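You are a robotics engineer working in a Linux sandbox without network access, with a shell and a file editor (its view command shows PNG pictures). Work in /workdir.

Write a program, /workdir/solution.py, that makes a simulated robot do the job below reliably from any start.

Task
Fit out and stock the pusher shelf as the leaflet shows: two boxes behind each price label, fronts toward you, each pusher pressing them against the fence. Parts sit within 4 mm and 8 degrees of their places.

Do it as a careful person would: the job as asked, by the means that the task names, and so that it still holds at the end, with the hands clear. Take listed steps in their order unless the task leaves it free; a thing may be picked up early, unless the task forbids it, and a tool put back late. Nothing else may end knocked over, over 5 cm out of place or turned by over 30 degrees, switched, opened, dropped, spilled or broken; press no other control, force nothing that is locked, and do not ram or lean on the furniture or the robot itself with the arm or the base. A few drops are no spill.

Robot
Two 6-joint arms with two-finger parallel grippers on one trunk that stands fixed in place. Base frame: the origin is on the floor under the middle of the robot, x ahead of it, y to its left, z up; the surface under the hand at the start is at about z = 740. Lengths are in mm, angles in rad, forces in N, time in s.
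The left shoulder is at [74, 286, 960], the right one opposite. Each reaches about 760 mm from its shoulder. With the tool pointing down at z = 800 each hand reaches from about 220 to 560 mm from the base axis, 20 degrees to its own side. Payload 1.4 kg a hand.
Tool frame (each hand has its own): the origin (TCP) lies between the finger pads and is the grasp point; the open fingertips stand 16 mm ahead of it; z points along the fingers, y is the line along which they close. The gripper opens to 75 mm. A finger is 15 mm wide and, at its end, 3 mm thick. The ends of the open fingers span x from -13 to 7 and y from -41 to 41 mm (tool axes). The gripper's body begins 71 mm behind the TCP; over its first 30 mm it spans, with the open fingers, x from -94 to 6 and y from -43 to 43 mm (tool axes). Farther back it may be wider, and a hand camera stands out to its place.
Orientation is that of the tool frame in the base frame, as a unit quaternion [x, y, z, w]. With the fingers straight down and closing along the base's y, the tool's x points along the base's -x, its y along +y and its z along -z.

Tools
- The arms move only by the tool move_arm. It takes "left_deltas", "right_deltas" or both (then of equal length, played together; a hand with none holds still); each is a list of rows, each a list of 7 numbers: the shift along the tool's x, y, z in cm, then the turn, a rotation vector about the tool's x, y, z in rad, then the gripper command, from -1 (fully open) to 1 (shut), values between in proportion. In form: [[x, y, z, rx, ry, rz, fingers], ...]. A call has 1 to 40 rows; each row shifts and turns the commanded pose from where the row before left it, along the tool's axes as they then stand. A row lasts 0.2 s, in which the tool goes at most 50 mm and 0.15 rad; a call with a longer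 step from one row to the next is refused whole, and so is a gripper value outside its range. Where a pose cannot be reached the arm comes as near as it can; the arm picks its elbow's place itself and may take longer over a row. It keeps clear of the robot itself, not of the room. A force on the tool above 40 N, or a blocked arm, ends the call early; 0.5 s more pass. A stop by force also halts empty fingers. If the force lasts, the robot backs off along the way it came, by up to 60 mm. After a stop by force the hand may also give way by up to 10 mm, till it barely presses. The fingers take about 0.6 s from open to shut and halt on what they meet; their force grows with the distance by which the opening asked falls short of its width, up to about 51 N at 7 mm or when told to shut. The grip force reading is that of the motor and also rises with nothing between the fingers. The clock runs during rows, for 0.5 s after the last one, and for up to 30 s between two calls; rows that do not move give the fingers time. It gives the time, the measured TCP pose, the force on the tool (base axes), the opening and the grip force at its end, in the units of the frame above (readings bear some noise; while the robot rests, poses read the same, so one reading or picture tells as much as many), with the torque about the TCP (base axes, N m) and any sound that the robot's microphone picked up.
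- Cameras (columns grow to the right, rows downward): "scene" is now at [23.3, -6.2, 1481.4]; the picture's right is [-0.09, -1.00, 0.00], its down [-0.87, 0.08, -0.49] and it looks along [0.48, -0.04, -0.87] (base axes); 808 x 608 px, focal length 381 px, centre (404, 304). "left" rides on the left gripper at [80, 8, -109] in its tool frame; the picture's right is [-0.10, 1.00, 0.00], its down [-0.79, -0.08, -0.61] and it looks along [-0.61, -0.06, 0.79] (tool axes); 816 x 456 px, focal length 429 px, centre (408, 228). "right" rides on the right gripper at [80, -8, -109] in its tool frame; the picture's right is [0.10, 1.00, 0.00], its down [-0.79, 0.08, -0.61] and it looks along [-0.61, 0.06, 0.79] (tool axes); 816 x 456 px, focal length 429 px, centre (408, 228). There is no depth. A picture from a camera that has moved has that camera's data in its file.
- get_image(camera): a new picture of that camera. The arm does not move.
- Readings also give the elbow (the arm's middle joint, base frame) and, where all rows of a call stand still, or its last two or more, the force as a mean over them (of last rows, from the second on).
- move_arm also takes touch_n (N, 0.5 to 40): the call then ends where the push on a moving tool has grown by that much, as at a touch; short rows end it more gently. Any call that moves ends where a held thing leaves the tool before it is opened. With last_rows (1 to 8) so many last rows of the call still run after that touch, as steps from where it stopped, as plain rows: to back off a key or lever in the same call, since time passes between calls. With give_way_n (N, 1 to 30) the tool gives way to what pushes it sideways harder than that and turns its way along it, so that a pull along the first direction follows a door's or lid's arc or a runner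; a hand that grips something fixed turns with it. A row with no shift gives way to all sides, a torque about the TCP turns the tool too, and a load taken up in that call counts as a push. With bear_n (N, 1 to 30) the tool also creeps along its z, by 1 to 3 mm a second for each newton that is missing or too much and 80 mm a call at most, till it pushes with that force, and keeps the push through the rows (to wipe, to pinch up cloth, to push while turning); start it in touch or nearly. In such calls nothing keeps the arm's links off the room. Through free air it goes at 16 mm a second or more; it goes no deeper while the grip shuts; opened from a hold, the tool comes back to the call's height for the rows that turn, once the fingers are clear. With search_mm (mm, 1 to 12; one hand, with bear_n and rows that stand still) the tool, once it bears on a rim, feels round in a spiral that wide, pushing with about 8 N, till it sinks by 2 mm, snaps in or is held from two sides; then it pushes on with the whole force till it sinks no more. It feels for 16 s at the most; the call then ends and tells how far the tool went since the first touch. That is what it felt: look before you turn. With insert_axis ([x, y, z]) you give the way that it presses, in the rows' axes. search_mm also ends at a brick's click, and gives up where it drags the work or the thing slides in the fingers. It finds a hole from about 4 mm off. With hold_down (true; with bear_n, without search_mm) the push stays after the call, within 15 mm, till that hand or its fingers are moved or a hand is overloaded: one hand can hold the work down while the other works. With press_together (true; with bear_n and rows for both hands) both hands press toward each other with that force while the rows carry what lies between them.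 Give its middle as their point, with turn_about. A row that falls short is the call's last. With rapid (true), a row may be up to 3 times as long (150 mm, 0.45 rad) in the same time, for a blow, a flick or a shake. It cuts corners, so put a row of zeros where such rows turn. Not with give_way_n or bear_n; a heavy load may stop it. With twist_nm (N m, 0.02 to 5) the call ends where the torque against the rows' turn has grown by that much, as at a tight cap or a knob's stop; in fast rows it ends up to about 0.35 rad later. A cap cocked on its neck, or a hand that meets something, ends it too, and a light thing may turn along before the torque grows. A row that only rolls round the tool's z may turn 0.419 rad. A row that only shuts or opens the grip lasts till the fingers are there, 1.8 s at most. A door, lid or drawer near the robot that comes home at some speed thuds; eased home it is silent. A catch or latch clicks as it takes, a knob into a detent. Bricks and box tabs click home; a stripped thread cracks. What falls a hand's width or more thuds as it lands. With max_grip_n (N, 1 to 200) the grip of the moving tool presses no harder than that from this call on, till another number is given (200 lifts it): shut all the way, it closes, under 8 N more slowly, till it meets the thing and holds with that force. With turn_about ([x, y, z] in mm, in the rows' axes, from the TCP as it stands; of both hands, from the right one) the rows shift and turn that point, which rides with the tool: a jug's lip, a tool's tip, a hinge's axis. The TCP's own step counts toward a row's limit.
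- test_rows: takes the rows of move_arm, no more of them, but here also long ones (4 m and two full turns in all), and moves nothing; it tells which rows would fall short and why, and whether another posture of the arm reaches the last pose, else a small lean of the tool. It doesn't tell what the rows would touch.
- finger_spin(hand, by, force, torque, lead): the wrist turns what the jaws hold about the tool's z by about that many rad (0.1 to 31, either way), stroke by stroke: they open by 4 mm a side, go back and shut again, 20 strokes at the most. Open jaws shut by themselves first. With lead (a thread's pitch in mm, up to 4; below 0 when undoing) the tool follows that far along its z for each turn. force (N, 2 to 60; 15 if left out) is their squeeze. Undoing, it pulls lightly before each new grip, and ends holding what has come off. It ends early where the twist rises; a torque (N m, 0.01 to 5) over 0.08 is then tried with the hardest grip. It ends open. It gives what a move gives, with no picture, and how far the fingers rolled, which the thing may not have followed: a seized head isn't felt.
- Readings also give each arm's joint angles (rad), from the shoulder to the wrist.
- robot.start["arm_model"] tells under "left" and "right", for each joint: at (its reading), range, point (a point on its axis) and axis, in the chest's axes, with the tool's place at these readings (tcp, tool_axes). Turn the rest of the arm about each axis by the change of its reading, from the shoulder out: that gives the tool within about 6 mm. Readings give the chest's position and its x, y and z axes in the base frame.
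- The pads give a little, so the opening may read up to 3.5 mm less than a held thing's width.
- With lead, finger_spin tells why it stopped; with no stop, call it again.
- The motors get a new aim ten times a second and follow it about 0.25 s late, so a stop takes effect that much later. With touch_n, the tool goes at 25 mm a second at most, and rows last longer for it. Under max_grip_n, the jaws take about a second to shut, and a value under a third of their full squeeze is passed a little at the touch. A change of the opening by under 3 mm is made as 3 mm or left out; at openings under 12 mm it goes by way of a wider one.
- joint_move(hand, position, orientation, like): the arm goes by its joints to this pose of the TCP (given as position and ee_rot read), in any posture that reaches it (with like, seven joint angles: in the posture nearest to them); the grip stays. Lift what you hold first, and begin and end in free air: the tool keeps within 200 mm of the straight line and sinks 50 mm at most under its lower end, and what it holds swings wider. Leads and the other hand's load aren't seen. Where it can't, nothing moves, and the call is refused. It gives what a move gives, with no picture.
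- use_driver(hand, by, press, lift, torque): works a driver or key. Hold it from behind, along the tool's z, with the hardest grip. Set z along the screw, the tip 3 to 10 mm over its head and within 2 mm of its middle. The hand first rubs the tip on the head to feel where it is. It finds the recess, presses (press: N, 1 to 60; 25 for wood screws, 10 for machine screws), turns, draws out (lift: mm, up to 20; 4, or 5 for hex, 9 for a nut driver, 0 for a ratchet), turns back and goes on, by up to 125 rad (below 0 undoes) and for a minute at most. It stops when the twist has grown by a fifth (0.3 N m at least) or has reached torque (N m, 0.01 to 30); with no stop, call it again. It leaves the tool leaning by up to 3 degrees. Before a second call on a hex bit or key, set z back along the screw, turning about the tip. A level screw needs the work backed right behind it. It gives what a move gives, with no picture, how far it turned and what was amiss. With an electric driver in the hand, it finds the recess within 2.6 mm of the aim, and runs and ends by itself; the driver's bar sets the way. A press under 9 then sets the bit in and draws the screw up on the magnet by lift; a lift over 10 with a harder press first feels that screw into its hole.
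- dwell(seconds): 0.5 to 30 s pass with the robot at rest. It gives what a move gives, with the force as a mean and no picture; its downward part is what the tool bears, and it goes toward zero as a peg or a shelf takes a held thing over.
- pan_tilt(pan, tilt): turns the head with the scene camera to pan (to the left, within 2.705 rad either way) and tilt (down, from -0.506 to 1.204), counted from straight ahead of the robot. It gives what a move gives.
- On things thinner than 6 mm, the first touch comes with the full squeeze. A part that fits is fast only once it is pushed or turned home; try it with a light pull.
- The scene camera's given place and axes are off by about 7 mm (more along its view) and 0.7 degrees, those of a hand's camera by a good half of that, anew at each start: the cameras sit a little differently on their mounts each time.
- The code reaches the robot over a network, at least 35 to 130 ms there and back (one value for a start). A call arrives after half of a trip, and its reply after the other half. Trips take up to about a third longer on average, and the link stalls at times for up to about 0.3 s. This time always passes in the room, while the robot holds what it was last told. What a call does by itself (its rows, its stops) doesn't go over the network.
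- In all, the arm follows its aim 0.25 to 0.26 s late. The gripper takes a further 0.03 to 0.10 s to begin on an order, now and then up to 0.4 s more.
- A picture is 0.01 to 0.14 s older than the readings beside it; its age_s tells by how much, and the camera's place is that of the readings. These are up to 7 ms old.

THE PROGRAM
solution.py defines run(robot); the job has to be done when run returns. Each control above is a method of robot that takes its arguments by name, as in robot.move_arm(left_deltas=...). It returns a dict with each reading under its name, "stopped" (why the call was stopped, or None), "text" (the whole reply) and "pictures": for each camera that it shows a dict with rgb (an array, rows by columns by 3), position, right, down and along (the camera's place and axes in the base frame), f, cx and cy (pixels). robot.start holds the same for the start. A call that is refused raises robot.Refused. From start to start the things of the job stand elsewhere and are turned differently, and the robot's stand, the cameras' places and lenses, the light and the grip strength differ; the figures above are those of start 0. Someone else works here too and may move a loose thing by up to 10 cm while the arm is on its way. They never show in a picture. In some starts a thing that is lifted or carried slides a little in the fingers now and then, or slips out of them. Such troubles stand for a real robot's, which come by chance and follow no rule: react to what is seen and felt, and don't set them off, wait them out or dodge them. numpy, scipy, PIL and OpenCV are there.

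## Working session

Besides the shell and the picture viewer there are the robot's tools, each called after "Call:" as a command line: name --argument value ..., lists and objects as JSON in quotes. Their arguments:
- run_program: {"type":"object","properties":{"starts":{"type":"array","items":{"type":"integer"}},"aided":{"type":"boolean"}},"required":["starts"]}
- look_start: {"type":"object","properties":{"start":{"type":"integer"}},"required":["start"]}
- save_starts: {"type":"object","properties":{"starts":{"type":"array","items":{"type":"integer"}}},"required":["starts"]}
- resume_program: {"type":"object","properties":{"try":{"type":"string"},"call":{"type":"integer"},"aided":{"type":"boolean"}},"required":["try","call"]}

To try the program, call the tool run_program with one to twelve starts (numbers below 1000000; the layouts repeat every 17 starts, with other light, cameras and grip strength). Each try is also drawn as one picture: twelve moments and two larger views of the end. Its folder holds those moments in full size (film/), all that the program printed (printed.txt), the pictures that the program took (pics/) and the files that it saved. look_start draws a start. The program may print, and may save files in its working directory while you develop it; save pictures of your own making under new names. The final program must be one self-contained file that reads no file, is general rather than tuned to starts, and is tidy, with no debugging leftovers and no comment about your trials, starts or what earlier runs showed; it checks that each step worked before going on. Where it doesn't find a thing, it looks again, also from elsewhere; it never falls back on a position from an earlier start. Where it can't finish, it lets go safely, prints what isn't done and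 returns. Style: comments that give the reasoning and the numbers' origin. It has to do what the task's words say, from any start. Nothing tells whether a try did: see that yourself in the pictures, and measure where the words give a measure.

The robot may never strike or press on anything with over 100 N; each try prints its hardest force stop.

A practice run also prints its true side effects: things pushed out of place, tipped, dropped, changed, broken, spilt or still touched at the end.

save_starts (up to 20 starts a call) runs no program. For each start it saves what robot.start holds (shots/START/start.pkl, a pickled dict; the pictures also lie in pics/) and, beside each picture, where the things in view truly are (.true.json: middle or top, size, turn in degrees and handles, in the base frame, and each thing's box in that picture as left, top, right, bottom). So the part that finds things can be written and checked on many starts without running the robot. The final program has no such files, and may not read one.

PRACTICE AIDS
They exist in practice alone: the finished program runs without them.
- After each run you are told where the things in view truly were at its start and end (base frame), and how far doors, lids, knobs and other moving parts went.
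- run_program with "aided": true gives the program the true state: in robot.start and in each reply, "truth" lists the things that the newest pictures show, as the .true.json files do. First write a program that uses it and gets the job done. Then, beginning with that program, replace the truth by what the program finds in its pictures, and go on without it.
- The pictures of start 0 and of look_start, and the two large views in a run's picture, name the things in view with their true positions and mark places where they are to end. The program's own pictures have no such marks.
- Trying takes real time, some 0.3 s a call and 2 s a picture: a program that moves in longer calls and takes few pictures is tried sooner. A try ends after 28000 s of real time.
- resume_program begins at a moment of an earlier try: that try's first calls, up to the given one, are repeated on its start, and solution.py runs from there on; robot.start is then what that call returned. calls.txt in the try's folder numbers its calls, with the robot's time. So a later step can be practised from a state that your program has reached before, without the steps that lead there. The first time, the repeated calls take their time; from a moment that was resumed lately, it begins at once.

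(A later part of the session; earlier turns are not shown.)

```bash
cd /workdir && cat src/g_job.py
```

```text
# ------------------------------------------------------------------ handling

PARK = np.array([-0.85, -0.2, 1.8, 1.2, np.pi / 2, 0])      # out of the head camera's view of the table

MASS = {"divider": 0.06, "fence": 0.1, "strip": 0.06, "rose": 0.1, "tea": 0.1, "plaster": 0.05}
FREE_SIGHT = (0, -0.27), (0.9, 0.25)            # middle and half size of a hand picture's part without fingers
SQUEEZE = {"rose": 30, "tea": 30, "plaster": 22}            # N; a plaster box caves in at about 37


class Entry:
    """The way of a held thing into its seat, one end first. Places are given by the foot of that
    leading end: along toward the end of its seat, aside and up, all from where it will rest."""

    def __init__(self, arm, seat):
        self.arm, self.seat = arm, seat
        self.rim, self.within, self.inward, self.pitch = SEATS[arm.held.kind]
        rooms = {}
        for self.end in (-1, 1):
            # The end on the camera's side is nearest to the wrist's axes and wanders least.
            rooms[self.end] = min(arm.room(self.at(-5, 0, self.rim + 4)), 0.12) + 0.01 * self.end * arm.grip[0, 0]
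        self.end = max(rooms, key=rooms.get)

    def at(self, along, aside, up, level=False, yaw=0):
        """The tool's pose."""
        tip = self.end * self.arm.held.shape.high[0]
        return (shift(z=up) @ self.seat @ shift(tip + along * self.end * self.inward, aside) @ turn(2, yaw * DEG)
                @ turn(1, 0 if level else self.end * self.pitch * DEG) @ shift(-tip) @ inv(self.arm.grip))

    def ends(self):
        """The places of the leading and of the trailing end."""
        thing = self.arm.held
        tips = np.outer([self.end, -self.end], [thing.shape.high[0], 0, 0])
        off = put(thing.T, tips) - put(self.seat, tips)
        return np.c_[(off @ self.seat[:3, :2]) * [self.end * self.inward, 1], off[:, 2]]

    def entered(self):
        """Whether each end is below the rim."""
        return self.ends()[:, 2] < self.within


class Worker:
    """The two arms at work in the world. One moves at a time; the other is parked."""

    def __init__(self, robot):
        self.robot, self.world = robot, None
        self.source = None                      # where the thing in hand was taken from the table
        self.arms = [Arm(robot, name) for name in SIDE]

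    # ---- getting about

    def outline(self, arm):
        """Points on the hand and on what it holds, in the tool's axes."""
        points = hand_points(round(arm.opening))
        return np.vstack([points, put(arm.grip, own_points(arm.held.kind))]) if arm.held else points

    def travel(self, arm, q):
        way = route(arm, q, self.outline(arm), Relief(self.world.solids(without=arm.held)), self.world.ground)
        check(way, "no clear way for the hand")
        if len(way) > 1:
            stopped = arm.swing(*way[:-1])
            check(not stopped, stopped)
        # The last course is a move of its own, so that it starts from where the arm has really got to.
        stopped = arm.swing(course(arm, arm.q, q))
        check(not stopped, stopped)

    def park(self, arms):
        for arm in arms:
            if np.abs(arm.q - PARK).max() > 0.15:
                self.travel(arm, PARK)

    def go(self, arm, T):
        self.park(other for other in self.arms if other is not arm)
        self.travel(arm, arm.joints_for(T))

    def glide(self, arm, *poses, step=15):
        stopped = arm.move(*poses, step=step)
        check(not stopped, stopped)

    def creep(self, arm, T, stages=3):
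        """A short move in stages, each of which takes back what friction has bent the last one by."""
        start = arm.T
        for k in range(stages):
            self.glide(arm, blend(start, T, (k + 1) / stages), step=5)

    # ---- looking with the hand

    def sight(self, arm, wanted=None, reach=9):
        """Take a hand picture and learn from it. The view's `found` tells each thing's match and
        number of points."""
        world, picture, best = self.world, arm.look(), None
        before = {t: t.T for t in world.things if t is not arm.held and t is not world.leaflet}
        if arm.held:
            arm.check_grip(picture)
        # A right fit rates about 0.6. One that rates less may have locked on the neighbours of the
        # shelf's many parallel lines, so a wider search follows.
        for wide in (False, True) if arm.calibrated else (True,):
            view = copy.copy(picture)
            for thing, T in before.items():
                thing.T, thing.C = T, None
            if wide:
                arm.place(view, doubt=25)
                pixels, rolls = (24, [0]) if arm.calibrated else (75, np.arange(-9, 10, 3))
                aim_camera(view, [*before], world.things, pixels, rolls)
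            view.found = world.refine(view, [*before], wanted, reach)
            match, counts = np.array(list(view.found.values())).T
            view.match = match @ counts / counts.sum() if counts.sum() > 80 else 0
            if not best or view.match > best.match + 0.05:
                best, after = view, {t: t.T for t in before}
            if view.match > 0.55 or counts.sum() < 150:
                break
        for thing, T in after.items():
            thing.T = T
        if best.match > MATCHED:
            arm.learn(best)
        if arm.held:
            arm.held.T = arm.T @ arm.grip
        return best

    def lookouts(self, arm, target, distances):
        """Tool poses, well above everything and within the table's width (there are walls beyond),
        from which the hand's camera sees the target."""
        T = looks_at(arm, target, distances)
        T = T[self.world.within(T[:, :3, 3], -400, 400, 560)]
        return T[Relief(self.world.solids()).gap(T, hand_points(75)[::3], WIDE) > 60]

    def nearer_arm(self, point):
        return self.arms[int(point[1] < 0)]

    def side_views(self, arm, thing):
        """Hand pictures of a thing, one after another, from about 35 degrees beside it and with as
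        much of it in sight as can be."""
        T = self.lookouts(arm, put(thing.T, thing.shape.high * [0, 0, 0.5]), (260, 330))
        cameras = T @ arm.mount
        eyes = put(inv(thing.T), cameras[:, :3, 3])
        costs = np.abs(np.abs(eyes[:, 1]) / np.linalg.norm(eyes, axis=1) - 0.6) + np.abs(eyes[:, 0]) / 1000
        costs += np.linalg.norm(arm.joints_for(T) - arm.q, axis=1) / 20
        points = put(thing.T, block(*np.linspace(thing.shape.low, thing.shape.high, 3).T))
        P = put_all(inv(cameras), points)
        costs += (np.abs(P[..., :2] / P[..., 2:] - FREE_SIGHT[0]) > FREE_SIGHT[1]).any(2).mean(1)
        others = [t for t in self.world.things if t is not thing]
        for k in np.argsort(costs)[:40]:
            depths = [t.shape.hit(put(inv(t.T), cameras[k, :3, 3]), (points - cameras[k, :3, 3]) @ t.T[:3, :3])[0]
                      for t in others]
            costs[k] += (np.min(depths, 0) < 1).mean() - 1
        for _ in range(min(len(T), 3)):
            k = costs.argmin()
            costs += 2 * (np.linalg.norm(eyes - eyes[k], axis=1) < 120)
            self.go(arm, T[k])
            yield self.sight(arm, None if thing.home else thing, 25)

    def inspect(self, thing):
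        """Confirm where a loose thing stands and which way it faces."""
        if not thing.on_shelf and self.world.within(thing.T[:3, 3], FENCE_X - 6, 167, 179):     # it has dropped there
            thing.T = shift(z=DECK if thing.item in LANES else FLOOR) @ thing.T
        for view in self.side_views(self.nearer_arm(thing.T[:3, 3]), thing):
            if thing.item in ("strip", "fence"):
                self.world.check_stance(view, thing)
            if view.found[thing][0] > MATCHED and self.world.check_front(view, thing):
                self.world.note_ground(thing)
                thing.inspected = True
                break
        return thing.inspected

    def search_around(self, point):
        """Look down on a point of the table with a hand's camera, for the parts that are missing."""
        arm = self.nearer_arm(point)
        T = self.lookouts(arm, point, (380, 440))
        if len(T):
            self.go(arm, T[(T @ arm.mount)[:, 2, 3].argmax()])
            self.world.find_missing(Finder(self.sight(arm).halved()))

    def account_for_parts(self):
        """Make sure of every loose part: one that is overlooked could be run into."""
        world = self.world
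        places = list(put(world.shelf.T, block((-100, 120), (0, 230, -230, 440, -440), [0])))
        for _ in range(40):
            unsure = [t for t in world.parts if not (t.home or t.inspected)]
            if unsure:
                thing = max(unsure, key=lambda t: t.T[1, 3])
                if not self.inspect(thing):
                    note("   NOT THERE", thing.kind, show(thing.T))
                    world.parts.remove(thing)
                    world.recall()
                    places.insert(0, thing.T[:3, 3])
            elif world.missing() and places:
                self.search_around(places.pop(0))
        check(not world.missing(), "not found standing on the table: " + ", ".join(world.missing()))

    def seated(self, arm, thing, seat):
        """Whether a part that has just been let go sits in its seat, the right way round."""
        shown = False
        for view in self.side_views(arm, thing):
            thing.T, shown = seat, shown or view.found[thing][0] > 0.5
            if verdict := seating(view, thing, self.world.things):
                return verdict > 0 and self.world.check_front(view, thing) >= 0
        return shown

    def calibrate(self, arm):
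        """Look at the shelf from five postures, each as unlike the earlier ones as can be."""
        T = self.lookouts(arm, put(self.world.shelf.T, np.array([40, 60 * arm.side, 20])), (280, 340))
        q = arm.joints_for(T)
        novelty, seen, matches = -np.linalg.norm(q - np.median(q, 0), axis=1), [], 0
        for k in range(5):
            seen.append(novelty.argmax())
            novelty = np.linalg.norm(q[:, None] - q[seen], axis=2).min(1)
            self.go(arm, T[seen[-1]])
            if k == 0:
                arm.find_fingers()
            matches += self.sight(arm).match > MATCHED
        arm.calibrated = matches >= 4
        if not arm.calibrated:
            arm.forget()
            raise Trouble(f"the {arm.name} hand's pictures don't fit the shelf")

    # ---- taking and leaving

    def take(self, arm, thing, grip, opening):
        if not thing.on_shelf:
            self.source = thing.T
        arm.open_to(opening)
        for rise, least in ((2 * RISE, 0.2), (RISE, 0.32)):
            above, lean = hover(arm, thing.T @ grip.take, rise, astride=True)
            if np.isfinite(lean):
                self.go(arm, above)
                view = self.sight(arm, thing)
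                check(view.found[thing][0] > least, f"the {thing.kind} is not where it was")
        T = thing.T @ grip.take
        arm.settle(hover(arm, T, RISE, astride=True)[0], 2, 1, 2)
        self.glide(arm, T)
        arm.settle(T)
        note("   at grip", tw(inv(arm.T) @ T), arm.room(T))
        check(arm.miss(T)[0] < 5, "the fingers met something")
        if thing.kind == "fallen fence":        # a fingertip slides along the plate up to the foot
            self.glide(arm, thing.T @ shift(z=-8) @ grip.take, step=4)
        arm.open_to(0, max_grip_n=SQUEEZE.get(thing.kind, 200))
        arm.play(arm.still(2))
        check(grip.fits(arm.opening), "the fingers missed")
        # The pads centre the thing and turn it flat; in their own plane it stays where it was.
        short = twist(untwist(inv(T) @ arm.T) * [1, 0, 1, 0, 1, 0])
        arm.hold(thing, inv(grip.T @ short), grip.release)
        arm.load = MASS[thing.item]
        self.glide(arm, hover(arm, arm.T, RISE, astride=True)[0])
        if grip.slant:
            arm.hold(thing, inv(grip.held_at(arm.opening) @ short), grip.release)

    def let_go(self, arm, rest):
        """Leave the held thing, which will come to rest at this pose."""
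        arm.relax()
        arm.held.T, arm.held, arm.load = rest, None, 0.0
        arm.open_to(arm.release)
        self.glide(arm, hover(arm, arm.T, RISE)[0], step=10)

    def bring(self, arm, stop):
        """Carry the held thing to above a stop, and see there how it sits in the fingers."""
        for _ in range(3):
            grip = arm.grip
            self.go(arm, hover(arm, arm.tool_for(shift(stop.beyond) @ stop.T), stop.rise + RISE * arm.swung)[0])
            self.sight(arm)
            if arm.grip is grip or arm.swung:
                break

    def set_down(self, arm, stop):
        self.bring(arm, stop)
        T = arm.tool_for(stop.T)
        self.glide(arm, shift(z=6) @ T, step=10)
        arm.settle(shift(z=6) @ T, 1.5, 0.5, 2)
        self.glide(arm, shift(z=-9) @ T, step=4)
        rest = arm.T @ inv(T) @ stop.T
        self.let_go(arm, standing(*rest[:2, 3], yaw_of(rest)))

    def put_back(self, arm):
        """Set the held thing down on the table, if possible where it came from."""
        planner = Planner([arm], arm.held, self.world.solids(without=arm.held), self.world.ground)
        stop = planner.resting_place(arm, arm.tool_for(pose()), self.source)
        check(stop, "no place to set it down")
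        self.set_down(arm, stop)

    def put_below(self, arm):
        """The last resort: lower the held thing onto whatever lies below it."""
        thing, relief = arm.held, Relief(self.world.solids(without=arm.held))
        arm.move(shift(z=-relief.gap(arm.T, self.outline(arm))) @ arm.T, step=8)
        self.let_go(arm, standing(*thing.T[:2, 3], yaw_of(thing.T)))

    def seat_part(self, arm, stop):
        """Put a thin part in as a person would: one end first, pecking about until it drops below
        the rim; then along to the seat's end, which lines up the other end; then level."""
        entry, kind = Entry(arm, stop.T), arm.held.kind
        at, rim = entry.at, entry.rim
        asides = np.arange(-5, 5.1, 0.25)
        odds = np.exp(-0.5 * (asides / 1.8) ** 2)   # of the seat's lying there; it has 1.2 mm of play a side
        strays = [0]                            # by how much the joints' friction bends the way down
        for along in [-5] * 4 + [-8] * 6:
            aside = asides[gaussian_filter(odds, 3).argmax()] - np.mean(strays)
            self.glide(arm, at(along, aside, rim + 4), step=12)
            arm.settle(at(along, aside, rim + 4), 0.6, 0.2, 2)
            self.glide(arm, at(along, aside, min(rim - 15, -1)), step=5)
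            note("peck", along, aside, entry.ends().ravel())
            if entry.entered()[0]:
                break
            odds[np.abs(asides - entry.ends()[0, 1]) < 1.1] *= 0.2
            strays.append(entry.ends()[0, 1] - aside)
            arm.relax()
        check(entry.entered()[0], f"the {kind} did not find its way in")
        # The end stays pressed down meanwhile, or it climbs the wall that it is pushed against.
< truncated lines 307-357 >
            arm.relax()
            self.glide(arm, shift(z=12) @ arm.T)
        else:
            raise Trouble(f"the {kind} box did not find its way in")
        self.creep(arm, at(off, 0, 10, True), 2)
        # Low down the arm reaches farther.
        T, relief = stop.ends @ inv(arm.grip), Relief(self.world.solids(without=arm.held))
        free = (arm.room(shift(z=10) @ T) > 0.05) & (relief.gap(T, hand_points(round(arm.opening))) > 0)
        if free.any():
            entry.seat = stop.ends[free.argmax()]
            self.glide(arm, at(off, 0, 9, True), step=6)
        arm.settle(at(off, 0, 7, True), 1, 0.5, 2)
        self.glide(arm, at(off, 0, -5, True), step=4)
        self.watch(arm)
        note("down", entry.ends().ravel())
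        check(entry.ends()[:, 2].max() < 8, f"the {kind} box did not go all the way down")

    def plan(self, things, goals):
        """The cheapest first carry toward a goal for any of these things: its planner, hand, grip and stop; or None."""
        world, least, best = self.world, np.inf, None
        for thing in things:
            planner = Planner(self.arms, thing, world.solids(without=thing), world.ground)
            leg = planner.first_leg(goals, least)
            if leg and leg[0] < least:
                least, best = leg[0], (planner, *leg[1:])
        return best

    def carry(self, kind, goals, home):
        """Bring a loose thing of this kind to one of the goals, or at least a stage nearer.
        One that lies askew on the shelf goes first."""
        spare = [t for t in self.world.parts if t.item == kind and not t.home]
        loose = [t for t in spare if t.kind == kind]
        leg = self.plan([t for t in loose if t.on_shelf] or loose, goals)
        if not leg:
            return self.rescue(min(spare, key=lambda t: t in loose))
        planner, arm, grip, stop = leg
        thing = planner.thing
        note("leg", arm.name, kind, show(thing.T), show(grip.T), grip.slant, "goal" if stop in goals else "relay", show(stop.T))
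        try:
            self.take(arm, thing, grip, planner.opening(arm, grip)[0])
            if stop not in goals:
                return self.set_down(arm, stop)
            self.bring(arm, stop)
            check(not arm.swung, f"the {kind} has swung round in the fingers")
            if kind in LANES:
                self.lower_box(arm, stop)
                thing.home = home
                # One that leans toward the robot falls back on its foot.
                middle = put(thing.T, thing.shape.low * [0, 1, 0]) + thing.shape.high[1] * self.world.shelf.T[:3, 0]
                self.let_go(arm, standing(*middle[:2], yaw_of(stop.T), TABLE + DECK))
                match, _ = self.sight(arm, thing).found[thing]
                note("placed", tw(inv(stop.ends[0]) @ thing.T), match)
                check(match > 0.3, f"the {kind} box does not stand in its lane")
            else:
                self.seat_part(arm, stop)
                thing.home = home
                self.let_go(arm, stop.T)
                check(self.seated(arm, thing, stop.T), f"the {kind} does not sit right")
        except Trouble:
            thing.home, thing.inspected = None, False
            arm.mishaps[grip] += 1
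            raise

    def hand_over(self, giver, stop):
        """Hold a fallen part out to the other hand, which takes it by its thickness and sets it down upright."""
        self.bring(giver, stop)
        part, taker = giver.held, self.arms[giver.side > 0]
        upright = part.T @ shift(0, part.shape.low[1], part.shape.high[2] / 2) @ turn(0, -np.pi / 2)
        # The two hands' fingers are clear of each other from 80 mm apart.
        grips = [g for g in grips_for(part.item) if abs(g.T[0, 3] - inv(giver.grip)[0, 3]) > 80]
        costs = reach_costs(taker, upright[None], [g.T for g in grips], 0)[0] + [g.cost for g in grips]
        check(costs.min() < np.inf, f"the other hand can't reach the {part.item}")
        grip = grips[costs.argmin()]
        T = upright @ grip.T
        taker.open_to(grip.width + PICK_PLAY[0])
        self.travel(taker, taker.joints_for(T @ shift(z=-60)))
        self.glide(taker, T)
        taker.settle(T)
        taker.open_to(0, max_grip_n=200)
        taker.play(taker.still(2))
        taken = grip.fits(taker.opening)
        if taken:
            giver.held, giver.load, taker.load = None, 0.0, giver.load
            part.become(part.item, taker.T @ inv(grip.T))
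        leaver = giver if taken else taker
        leaver.open_to(50)
        leaver.move(leaver.T @ shift(z=-60))
        check(taken, f"the other hand missed the {part.item}")
        taker.hold(part, inv(grip.T), grip.release)
        self.put_back(taker)

    def rescue(self, thing):
        """Bring a thing that has been dropped back on its foot, or first to where there is room to
        take it. The next look round shows how it has ended up."""
        fallen = thing.kind != thing.item
        check(fallen or thing.item == "strip", f"no {thing.item} is within reach")
        planner = Planner(self.arms, thing, self.world.solids(without=thing), self.world.ground)
        goals, thing.inspected = meetings(), False
        if fallen and thing.kind in PINCHES and (leg := planner.first_leg(goals, np.inf)):
            _, arm, grip, stop = leg
            note("leg", arm.name, thing.kind, show(thing.T), show(grip.T), "goal" if stop in goals else "relay", show(stop.T))
            self.take(arm, thing, grip, planner.opening(arm, grip)[0])
            return self.hand_over(arm, stop) if stop in goals else self.set_down(arm, stop)
        plan = thing.item in LANES and planner.tipping(thing.T) or planner.dragging()
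        check(plan, f"no room to stand the {thing.item} up")
        arm, way = plan
        note("stroke", arm.name, show(thing.T), show(way[0]), way[-1][:3, 3] - way[0][:3, 3])
        arm.open_to(0)
        self.go(arm, hover(arm, thing.T @ way[0], RISE)[0])
        check(self.sight(arm, thing).found[thing][0] > MATCHED, f"the {thing.item} is not where it was")
        self.glide(arm, thing.T @ way[0])
        arm.settle(thing.T @ way[0])
        self.glide(arm, *thing.T @ way[1:], step=4)
        arm.relax()
        self.glide(arm, hover(arm, arm.T, RISE)[0])

    def shove(self, lane, distance, overrun):
        """Move a pusher by this distance with shut fingers."""
        world, pusher = self.world, self.world.pushers[lane]
        fixed = Relief(STAND + solids_of(t for t in world.things if t is not pusher and t not in world.boxes_in(lane)))
        planner = Planner(self.arms, pusher, world.solids(without=pusher), world.ground)
        # A shallower hold is less sure, but lets the hand lean farther over the boxes.
        plan = planner.shove(distance, overrun, fixed, 20) or planner.shove(distance, overrun, fixed, 12)
        check(plan, "the pusher is out of reach")
        arm, start, mark = plan
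        along = world.shelf.T[:3, 0] * np.sign(distance)
        arm.open_to(0)
        self.go(arm, hover(arm, start, 35)[0])
        self.sight(arm)
        self.glide(arm, start)
        arm.settle(start, 1.5, 1, 2)
        # Until the arm is at rest, its readings may show it at the mark although the pusher holds it back.
        for _ in range(4):
            self.glide(arm, mark, step=12)
            arm.rest()
            note("shove", arm.name, tw(inv(pose(mark[:3, 3])) @ pose(arm.T[:3, 3]))[:3])
            if (mark - arm.T)[:3, 3] @ along < 2:
                break
        if distance > 0:
            arm.relax()
        pusher.T = world.pusher_at(lane, PUSHER_LOCK if distance > 0 else stocked_travel(lane))
        self.glide(arm, pose(-12 * along) @ arm.T, hover(arm, pose(-12 * along) @ arm.T, 35)[0])


# ------------------------------------------------------------------ the job

class Job(Worker):

    def __init__(self, robot):
        super().__init__(robot)
        self.head_error = pose()                # the head camera's true pose in its given one
        self.retries = 0                        # of the step at hand

    def filled(self, home):
        return any(t.home == home for t in self.world.parts)

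    def stock(self, lane, home):
        world = self.world
        for box in world.parts:
            # One that has slipped out of the fingers into its place may stay there.
            T = inv(world.shelf.T) @ box.T
            in_place = box.on_shelf and abs(T[1, 3] - LANES[lane]) < 6 and T[1, 0] < -0.99
            if box.kind == lane and in_place and not box.home:
                box.home = home
                return
        self.carry(lane, lane_goals(world.shelf, lane, world.boxes_in(lane)), home)

    def lock(self, lane):
        """Push a pusher back onto its lock, which is just before its end stop; farther if it has sprung back."""
        self.shove(lane, PUSHER_LOCK - self.world.travel(lane) + 2 + 3 * min(self.retries, 2), 4)

    def release(self, lane):
        """Pull a pusher off its lock, and see that it has pressed the boxes against the fence.
        Print on the lids passes for edges, so the back box has to match better there than where it was."""
        world = self.world
        back, _, _ = moving = [*world.boxes_in(lane), world.pushers[lane]]
        stayed = [Thing(t.kind, t.T, spread(1, 0.5)) for t in moving]
        others = [t for t in world.things if t not in moving]
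        # A stretched arm gives by 20 mm before the lock does. The pusher then runs 58 mm.
        self.shove(lane, -26 - 6 * min(self.retries, 2), -20)
        self.survey()
        check(world.travel(lane) < PUSHER_LOCK - 6, "the pusher is still locked")
        for view in self.side_views(self.nearer_arm(back.T[:3, 3]), back):
            (match, count), rival = view.found[back], fit(view, stayed, others + stayed, (2, 1.2, 0.7))[0][0]
            note("released", match, count, rival)
            if count > 30 and max(match, rival) > 0.42 and abs(match - rival) > 0.1:
                if match > rival:
                    return
                break
        for thing, old in zip(moving, stayed):
            thing.T = old.T
        raise Trouble("the boxes have not moved up to the fence")

    def stages_left(self):
        """What the leaflet shows and is not done yet, stage by stage: the names of each stage's
        steps, and what does them. Within a stage the order is free."""
        world = self.world

        def fitting(kind, seats):
            return {name: functools.partial(self.carry, kind, seat_goals(world.shelf, kind, y), name)
                    for name, y in seats.items() if not self.filled(name)}

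        # The middle lane comes first, while the hand can still lean over the outer ones.
        rows = [{f"{row} {lane} box": functools.partial(self.stock, lane, f"{row} {lane} box")
                 for lane in ("tea", "plaster", "rose") if not self.filled(f"{row} {lane} box")}
                for row in ("front", "back")]
        unfilled = [lane for lane in LANES if len(world.boxes_in(lane)) < 2]
        locks = {f"lock the {lane} pusher": functools.partial(self.lock, lane)
                 for lane in unfilled if world.travel(lane) < PUSHER_LOCK - 6}
        releases = {f"release the {lane} pusher": functools.partial(self.release, lane)
                    for lane in LANES if lane in unfilled or world.travel(lane) > stocked_travel(lane) + 4}
        stages = [fitting("divider", {f"divider {k + 1}": y for k, y in enumerate(POCKET_YS)}),
                  fitting("fence", {"fence": 0}), fitting("strip", {"price strip": 0}), locks, *rows, releases]
        return list(filter(None, stages))

    def survey(self):
        self.park(self.arms)
        view = View(self.robot.get_image(camera="scene")["pictures"]["scene"])
        view.T, view.C = view.given @ self.head_error, spread(2, 0.2) if self.world else view.C
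        view.hidden = view.cover(STAND[:1] + [s for arm in self.arms for s in arm.solids()], 3)
        finder = Finder(view)
        self.world = self.world or World(finder)
        self.world.survey(finder)
        self.head_error = inv(view.given) @ view.T
        return view

    def find_shelf(self):
        """The first look. With the head straight and tilted by 1 rad, the whole table is in view."""
        for arm in self.arms:
            arm.swing(course(arm, arm.q, PARK))
        for pan, tilt in ((0, 1.0), (0.2, 0.85), (-0.2, 0.85), (0, 1.15), (0, 0.7)):
            self.robot.pan_tilt(pan=pan, tilt=tilt)
            with contextlib.suppress(Trouble):
                self.survey()
                break
        check(self.world, "the shelf and its leaflet are not in sight")
        self.robot.pan_tilt(pan=0, tilt=1.0)

    def look_round(self):
        for arm in self.arms:
            if not arm.calibrated:
                self.calibrate(arm)
        self.survey()
        self.account_for_parts()

    def recover(self, last):
        """Put back what a hand holds, and lift the hands clear."""
        for arm in self.arms:
            if arm.held and last:
                self.put_below(arm)
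            elif arm.held:
                arm.relax()
                arm.move(hover(arm, arm.T, RISE)[0])
                self.put_back(arm)
            elif np.abs(arm.q - PARK).max() > 0.15:
                arm.relax()
                arm.open_to(max(arm.opening + 10, 20))
                arm.move(hover(arm, arm.T, RISE)[0])

    def attempt(self, name, action):
        """Whether an action has worked. After trouble, the hands are made free for the next one."""
        for k in range(5):
            try:
                self.recover(k == 4) if k else action()
                return k == 0
            except (Trouble, self.robot.Refused) as trouble:
                print(f"{name}: {trouble}")
        return False

    def work(self):
        """Each round looks afresh and takes a step of the first stage that is not done, so one that
        has failed is tried again. One that keeps failing lets the others of its stage go first."""
        self.find_shelf()
        tries = collections.Counter()
        while max(tries.values(), default=0) < 12 and not any(arm.held for arm in self.arms):
            if not self.attempt("looking round", self.look_round):
                tries["looking round"] += 4
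            elif stages := self.stages_left():
                name = min(stages[0], key=lambda name: tries[name] // 5)
                note("STEP", name)
                self.retries = tries[name]
                tries[name] += 1
                self.attempt(name, stages[0][name])
            else:
                return


def run(robot):
    job = Job(robot)
    try:
        job.work()
        job.park(job.arms)
    except (Trouble, robot.Refused) as trouble:
        print(f"Stopped: {trouble}")
    left = [name for stage in job.stages_left() for name in stage] if job.world else ["everything"]
    print("Not done: " + ", ".join(left) if left else "The shelf is fitted out and stocked.")
```

```bash
cd /workdir && cat src/f_finding.py
```

```text
# ------------------------------------------------------------------ finding things

KIT = {"strip": 1, "rose": 2, "tea": 2, "plaster": 2, "fence": 1, "divider": 4}    # plainest first
FOUND = 0.38                                    # real things rate 0.42 to 0.8, clutter up to 0.36
MATCHED = 0.36                                  # edges that lie at random match up to about 0.3
UNMOVED = 0.1                                   # bonus of the place at which a thing was before

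# Logarithms of red and of blue over green, measured against the table's colour.
TINTS = {"grey": (0, 0), "shelf": (-0.055, 0.08), "fence": (-0.07, 0.02), "pusher": (0.66, -0.9),
         "rose": (0.19, 0.1), "tea": (-0.155, -0.21), "plaster": (-0.13, 0.17), "strip": (-0.7, -0.88)}


def tint(rgb):
    log = np.log(np.maximum(rgb, 3))
    return log[..., [0, 2]] - log[..., 1:2]


@functools.cache
def edge_samples(kind):
    """Points on a shape's edges, with the edge's direction and the normals of the two faces that
    meet there. Short edges get more than their share, since they tell where a long thing ends."""
    rows = []
    for solid in SHAPES[kind].solids:
        part = Shape([solid])
        for a, b in part.corners[part.edges]:
            faces = part.planes[np.abs(part.planes @ np.c_[np.r_[a, 1], np.r_[b, 1]]).max(1) < 1e-3, :3]
            count = int(np.sqrt(np.linalg.norm(b - a)) / 1.6)
            rows += [(a + (b - a) * (k + 0.5) / count, b - a, *faces[:2]) for k in range(count)]
    return tuple(np.array(column, np.float32) for column in zip(*rows))


class Finder:
    """Searches a picture, of about 2 mm a pixel, for things that stand on the table."""

    def __init__(self, view):
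        self.view, self.field = view, view.edge_field(0.8)
        view.hidden[[0, -1]] = view.hidden[:, [0, -1]] = True   # stands for all outside the picture
        self.grid = np.indices(view.size).T.reshape(-1, 2)
        x, y, _ = view.on_level(self.grid, TABLE).T
        ahead = (np.abs(x - 480) < 220) & (np.abs(y) < 500) & ~view.hidden.ravel()     # mostly table
        tints = tint(cv2.GaussianBlur(view.image, (0, 0), 0.8))
        tints -= np.median(tints.reshape(-1, 2)[ahead], 0)
        nearest = np.argmin([((tints - np.float32(t)) ** 2).sum(-1) for t in TINTS.values()], 0)
        self.tinted = {kind: (nearest == k) & ~view.hidden for k, kind in enumerate(TINTS)}
        self.tinted["divider"] = self.tinted["leaflet"] = nearest <= 2
        self.tinted |= {"fallen " + item: self.tinted[item] for item in KIT}

    def lookup(self, image, uv):
        u, v = np.moveaxis((uv + 0.5).astype(int).clip(0, self.view.size - 1), -1, 0)
        return image[v, u]

    def colour_share(self, kind, poses, taken):
        """How much of a thing has its colour at each pose. Dividers are as grey as the table; for
        them the table beside the foot is looked at too, which rules out the table's edge and legs."""
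        across, up = {"fence": ([0], [0.6]), "fallen fence": ([0.35, 0.8], [0.4]),
                      "divider": ([-2.5, 0, 2.5], [0, 1])}.get(kind, ([-0.6, 0.6], [1]))
        points = block(np.linspace(-0.9, 0.9, 7), across, up) * SHAPES[kind].high
        uv = self.view.pixels(put_all(poses, points))
        shown = ~self.lookup(self.view.hidden, uv)
        right = self.lookup(self.tinted[kind] | (taken & (kind == "divider")), uv)
        return (right & shown).sum(1) / np.maximum(shown.sum(1), 0.7 * len(points))

    def edge_share(self, kind, poses, taken):
        """How well a thing's edges show at each pose, leaving out the pixels already taken."""
        X, along, *faces = edge_samples(kind)
        M = (inv(self.view.T) @ poses).astype(np.float32)
        P, along = put_all(M, X), along @ np.swapaxes(M[:, :3, :3], 1, 2)
        eye = inv(M)[:, :3, 3]
        facing = np.maximum(*(eye @ n.T - (n * X).sum(1) for n in faces)) > 0
        flat = P[..., :2] / np.maximum(P[..., 2:], 1)
        uv, tangent = self.view.centre + self.view.f * flat, along[..., :2] - flat * along[..., 2:]
        strength = -(self.lookup(self.field, uv) * doubled(tangent)).sum(-1) / ((tangent ** 2).sum(-1) + 1)
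        counted = facing & ~self.lookup(taken, uv)
        return (strength * counted).sum(1) / np.maximum(counted.sum(1), 0.7 * facing.sum(1))

    def proposals(self, kind, taken, inside):
        """Poses at which an edge in the picture is the middle of one of the thing's top edges."""
        shape = SHAPES[kind]
        near = cv2.dilate(self.tinted[kind].astype(np.uint8), np.ones((5, 5))) > 0
        at = self.grid[((np.linalg.norm(self.field, axis=2) > 0.3) & near & ~taken).ravel()]
        angle = np.arctan2(*self.lookup(self.field, at).T[::-1]) / 2
        a, b = (self.view.on_level(at + k * np.c_[-np.sin(angle), np.cos(angle)], TABLE + shape.high[2])
                for k in (0, 1))
        lines = standing(a[:, 0], a[:, 1], np.arctan2(*(b - a).T[1::-1]) % np.pi - np.pi)[inside(a)]
        if kind == "fallen fence":                              # its foot may lie on either side
            lines = np.vstack([lines, lines @ turn(2, np.pi)])
        sides = shape.corners[shape.corners[:, 2] > shape.high[2] - 2, 1]
        offsets = (sides.min(), sides.max()) if np.ptp(sides) > 5 else [sides.mean()]
        return np.vstack([lines @ turn(2, k * 3.5 / shape.high[0]) @ shift(y=-offset)
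                          for k in range(-3, 4) for offset in offsets])

    def rate(self, thing, known, taken):
        """Fit a thing to the picture, and rate it by its edges and its colour."""
        view, camera = self.view, (self.view.T, self.view.C)
        thing.C, view.C = spread((6, 3, 0), (0, 0, 3)), spread(0.3, 0.05)
        match = fit(view, [thing], known + [thing], (2, 1.2, 0.7))[0][0]
        view.T, view.C = camera
        edges, colour = (share(thing.kind, thing.T[None], taken)[0] for share in (self.edge_share, self.colour_share))
        return np.sqrt(max(match * edges * colour, 0))

    def search(self, kind, known, inside, earlier=()):
        """The rating of the best place for one more thing of this kind, and the thing there.
        `inside` tells at which points it may stand. One of the `earlier` things may come back,
        with a bonus for being where it was."""
        view, tips = self.view, np.outer([-1, 1], [SHAPES[kind].high[0], 0, 0])
        taken = view.hidden | view.cover(solids_of(known), 1)
        poses = self.proposals(kind, taken, inside)
        colours = in_parts(lambda part: self.colour_share(kind, part, taken), poses)
        poses, colours = poses[colours > 0.4], colours[colours > 0.4]
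        scores = colours ** 2 * in_parts(lambda part: self.edge_share(kind, part, taken), poses)
        found = [(self.rate(Thing(kind, old.T), known, taken) + UNMOVED, old) for old in earlier]
        for _ in range(min(len(poses), 6)):
            thing = Thing(kind, poses[scores.argmax()])
            scores[np.abs(put_all(poses, tips) - put(thing.T, tips)).max((1, 2)) < 9] = -1
            found.append((self.rate(thing, known, taken), thing))
        return max(found, key=lambda rated: rated[0], default=(0.0, None))

    def shelf(self):
        """The shelf, from its three orange pushers, or None. A wooden floor has their colour too."""
        _, _, stats, centres = cv2.connectedComponentsWithStats(
            cv2.morphologyEx(self.tinted["pusher"].astype(np.uint8), cv2.MORPH_OPEN, np.ones((5, 5))))
        points = self.view.on_level(centres[1:][np.argsort(-stats[1:, cv2.CC_STAT_AREA])], TABLE + 58)
        points = points[(np.abs(points[:, :2] - [480, 0]) < [230, 450]).all(1)][:12]
        ys = np.array(list(LANES.values()))
        for left, middle, right in itertools.permutations(points, 3):
            T = standing(*middle[:2], np.arctan2(*(left - right)[1::-1]) - np.pi / 2) @ shift(-PUSHER_X, -ys[1])
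            if np.abs(put(T, block([PUSHER_X], ys, [58])) - [left, middle, right]).max() < 12:
                shelf = Thing("shelf", T)
                if locate(self.view, shelf, [shelf], 12, 3)[0] > 0.45:
                    return Thing("shelf", shelf.T)
        return None

    def pusher_travel(self, lane, rest):
        """How far back a pusher stands from its pose at rest, or None if that doesn't show. Seen from
        the front, the top of its plate is the last orange along its track. A box may hide it; if that
        box stands well behind where two boxes reach, the pusher can only be on its lock."""
        def shows(tinted, travels, height):
            points = put_all(rest @ shift(travels), block([0], (-10, 0, 10), [height]))
            return self.lookup(self.tinted[tinted], self.view.pixels(points)).mean(1) > 0.5

        travels = np.arange(-10, PUSHER_LOCK + 20)
        orange = shows("pusher", travels, SHAPES["pusher"].high[2])
        if orange.sum() > 1:
            return float(np.clip(travels[orange].max() - 3, 0, PUSHER_LOCK))
        lid = shows(lane, stocked_travel(lane) + np.arange(16, 28), DECK + SHAPES[lane].high[2])
        return PUSHER_LOCK if lid.mean() > 0.6 else None


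def facing(view, thing, things):
    """1 if the thing's front is where its pose has it, -1 if opposite, 0 if this picture can't tell."""
    def shown(x, y, z):
        points = put(thing.T, block(x, y, z))
        uv = view.pixels(points)
        seen = view.shows(uv) & (view.cast(uv, things)[0] > put(inv(view.T), points)[:, 2] - 2)
        return sample(view.image, uv), seen

    (long, half, top), eye = thing.shape.high, put(inv(thing.T), view.T[:3, 3])
    side = np.sign(eye[1])
    if thing.item in ("divider", "fence"):                      # they bear no print
        return 1
    if thing.kind == "plaster":
        # Both faces bear the same print, but the name on the lid stands 3.5 mm behind the middle.
        x = np.linspace(-0.65, 0.65, 40) * long
        (back, a), (front, b) = (shown(x, s * np.arange(2.5, 8), [top]) for s in (1, -1))
        if (a & b).sum() < 60:
            return 0
        darker = np.log(front[a & b].mean() / back[a & b].mean())
        return np.sign(darker) if abs(darker) > 0.06 else 0
    if abs(eye[1]) - half < 0.23 * np.linalg.norm(eye):         # print fades at a glancing angle
        return 0
    if thing.kind == "fallen strip":
        # The groove in its foot is a deeper green than its upper face, and its top edge a paler one.
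        x = np.linspace(-0.9, 0.9, 60) * long
        (edge, a), (face, b) = shown(x, [side * half], np.arange(3, 8)), shown(x, (-5, 0, 5), [top])
        if min(a.mean(), b.mean()) < 0.3:
            return 0
        edge, face = (np.percentile(tint(colours).mean(1), 25) for colours in (edge[a], face[b]))
        note("   groove", side, edge / face)
        return -side if edge / face > 1 else side
    if thing.kind != thing.item:
        # The bar code on a box's foot is 16 mm high, the name on its lid 10 mm at the most.
        z = np.arange(4, top - 3)
        colours, seen = shown(np.arange(-24, 25), [side * half], z)
        if seen.mean() < 0.9:
            return 0
        stripes = np.linalg.norm(np.diff(np.log(colours + 3).reshape(-1, len(z), 3), axis=0), axis=2).mean(0)
        note("   foot", thing.kind, side, (stripes > stripes.max() / 2).sum())
        return -side if (stripes > stripes.max() / 2).sum() > 13 else side
    if thing.kind == "strip":
        # Three white labels lie on its green front, one before each lane.
        x = side * (np.array(list(LANES.values()))[:, None] + np.linspace(-16, 16, 9)).ravel()
        (label, a), (green, b) = (shown(x + d, [side * half], (10, 14, 18)) for d in (0, side * 50))
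        if (a & b).sum() < 20:
            return 0
        whiter = (tint(label) - tint(green))[a & b, 1].mean()
        return -side if whiter > 0.3 else side if whiter < 0.1 else 0
    # A soap box has bold print in front and small print behind. In blots of 2.5 to 7 mm the
    # brightness varies by 7 to 18 % on the one and by up to 3 % on the other.
    x = np.arange(7 - long, long - 7)
    colours, seen = shown(x, [side * half], np.arange(7, top - 7))
    seen = binary_erosion(seen.reshape(len(x), -1), iterations=7, border_value=1)
    if seen.sum() < 1200:
        return 0
    light = np.log(colours.mean(1) + 3).reshape(seen.shape) * seen
    fine, coarse = (gaussian_filter(light, mm)[seen] / gaussian_filter(1.0 * seen, mm)[seen] for mm in (2.5, 7))
    bold = np.std(fine - coarse)
    return -side if bold > 0.055 else side if bold < 0.04 else 0


def perches(kind, seat):
    """The poses of a part in its seat, and with one end or both up on the rim."""
    return [seat @ shift(z=(a + b) / 2) @ turn(1, (a - b) / (2 * SHAPES[kind].high[0]))
            for a, b in itertools.product((0, SEATS[kind][0]), repeat=2)]


def seating(view, thing, things):
    """1 if a part sits in the seat that its pose gives, -1 if an end is still up on the rim (the
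    pose then follows it), 0 if this picture can't tell."""
    seat, camera, results = thing.T, (view.T, view.C), []
    for thing.T in perches(thing.kind, seat):
        view.T, view.C = camera
        thing.C = spread((2, 0.7, 0.7), (1, 0.2, 0.3))
        match, count = fit(view, [thing], things, (2, 1.2, 0.7))
        results.append((match[0] * (count[0] > 60), thing.T))
    view.T, view.C = camera
    seated, raised = results[0], max(results[1:], key=lambda r: r[0])
    note("   seating", np.array([r[0] for r in results]))
    sure = abs(seated[0] - raised[0]) > 0.08 and max(seated[0], raised[0]) > 0.45
    thing.T = raised[1] if sure and raised[0] > seated[0] else seat
    return np.sign(seated[0] - raised[0]) * sure


class World:
    """What is known of the things on the table."""

    def __init__(self, finder):
        self.shelf = finder.shelf()
        check(self.shelf, "the shelf is not in sight")
        self.pushers = {lane: Thing("pusher", self.pusher_at(lane, 0)) for lane in LANES}
        self.parts, self.unseen = [], []
        rating, self.leaflet = finder.search("leaflet", [self.shelf], lambda p: self.within(p, 250, 550, 300))
        check(rating > FOUND, "the leaflet is not in sight")
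        self.ground = put(self.shelf.T, self.shelf.shape.corners)[:, :2]    # points known to lie on the table

    @property
    def things(self):
        return [self.shelf, self.leaflet, *self.pushers.values(), *self.parts]

    def solids(self, without=None):
        return STAND + solids_of(t for t in self.things if t is not without)

    def within(self, points, near, far, aside):
        x, y, _ = put(inv(self.shelf.T), points).T
        return (near < x) & (x < far) & (np.abs(y) < aside)

    def travel(self, lane):
        """How far a lane's pusher stands back from its rest."""
        return (inv(self.shelf.T) @ self.pushers[lane].T)[0, 3] - PUSHER_X

    def pusher_at(self, lane, travel):
        return self.shelf.T @ shift(PUSHER_X + travel, LANES[lane])

    def boxes_in(self, lane):
        """The boxes that stand in a lane, from the back to the front."""
        return sorted((t for t in self.parts if t.home and t.kind == lane), key=lambda t: -t.T[0, 3])

    def close_up(self, lane):
        """Move a lane's boxes as far forward as its pusher must have pushed them."""
        limit = PUSHER_X + self.travel(lane) + SHAPES["pusher"].low[0]
        for box in self.boxes_in(lane):
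            x, y = (inv(self.shelf.T) @ box.T)[:2, 3]
            if x > limit - box.shape.high[1]:
                x = limit - box.shape.high[1]
                box.T = self.shelf.T @ standing(x, y, -np.pi / 2, DECK)
            limit = x - box.shape.high[1]

    def missing(self):
        return list((collections.Counter(KIT) - collections.Counter(t.item for t in self.parts)).elements())

    def refine(self, view, used, wanted=None, reach=9):
        """Fit the camera and these things together, the wanted one after a search within `reach`.
        Returns each thing's match and number of points."""
        before = {t: t.T for t in used}
        if wanted:
            locate(view, wanted, self.things, reach, reach / 2.5)
            before[wanted] = wanted.T if reach > 9 else before[wanted]
        for t in used:
            t.C = (None if t is self.shelf else spread((1.5, 0.3, 0), 0) if t.kind == "pusher" else
                   spread(1, (1.5, 0.3, 0.5)) if t.home else
                   spread((4, 4, 0), (0, 0, 2)) / (9 if t.inspected and t is not wanted else 1))
        found = dict(zip(used, zip(*fit(view, used, self.things, expected=before))))
        for t, (match, count) in found.items():
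            # What sits in a seat or on a track is better known from that than from a picture.
            if t.kind == "pusher" or (t.home and t.kind not in LANES) or match < 0.34 or count < 30:
                t.T = before[t]
        return found

    def find_missing(self, finder, earlier=()):
        """Search a picture for the parts that are not accounted for."""
        def search(kind):
            return finder.search(kind, self.things, lambda p: self.within(p, -260, 320, 640),
                                 [t for t in earlier if t.kind == kind and t not in self.parts])

        for item in self.missing():
            rating, thing = search(item)
            note("   found", item, rating, thing in earlier)
            if "fallen " + item in SHAPES and (rating < FOUND + UNMOVED or thing not in earlier):
                rating, thing = max((rating, thing), search("fallen " + item), key=lambda rated: rated[0])
                note("   or", thing and thing.kind, rating)
            if rating > FOUND:
                self.parts.append(thing)

    def check_stance(self, view, part):
        """A dropped strip or fence may lie flat, which looks much the same from above, or have caught
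        in its seat. Keep the stance that explains the most edge points in a hand's picture."""
        item, others = part.item, [t for t in self.things if t is not part]
        seat, level = seat_goals(self.shelf, item)[0].T, standing(*part.T[:2, 3], yaw_of(part.T))
        rivals = [Thing(item, level), Thing("fallen " + item, level)]
        if item == "fence":
            rivals += [Thing("fallen fence", T) for T in (level @ turn(2, np.pi), self.shelf.T @ HOOKED)]
        if np.linalg.norm((part.T - seat)[:2, 3]) < 60:
            rivals += [Thing(item, T) for T in perches(item, seat)]
        for rival in rivals:
            match, count = locate(view, rival, others + [rival], *((12, 2.5) if rival.on_shelf else (25, 5)))
            if match > 0.48 and match * count > 1.1 * np.prod(view.found[part]):
                note("   stance", part.kind, *view.found[part], rival.kind, show(rival.T), match, count)
                part.become(rival.kind, rival.T)
                view.found[part] = match, count

    def check_front(self, view, thing):
        """Turn a thing's pose round if its print shows it to be wrong. Returns what `facing` does."""
        sign = facing(view, thing, self.things)
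        if sign < 0:
            thing.T = thing.T @ turn(2, np.pi)
        return sign

    def survey(self, finder):
        """Bring everything up to date from a picture of the head camera."""
        earlier, self.parts = [t for t in self.parts if not t.on_shelf], [t for t in self.parts if t.on_shelf]
        for lane, pusher in self.pushers.items():
            travel = finder.pusher_travel(lane, self.pusher_at(lane, 0))
            if travel is not None:
                pusher.T = self.pusher_at(lane, PUSHER_LOCK if travel > PUSHER_LOCK - 8 else travel * (travel > 8))
            self.close_up(lane)
        self.find_missing(finder, earlier)
        self.refine(finder.view, self.things)
        self.unseen = [t for t in earlier if t not in self.parts]
        self.recall()

    def recall(self):
        """What the head camera didn't show is still there until a closer look says otherwise."""
        for thing in self.unseen[:]:
            if thing.item in self.missing():
                thing.inspected = False
                self.parts.append(thing)
                self.unseen.remove(thing)

    def note_ground(self, thing):
        ground = np.vstack([self.ground, put(thing.T, thing.shape.corners)[:, :2]])
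        self.ground = ground[ConvexHull(ground).vertices]
```

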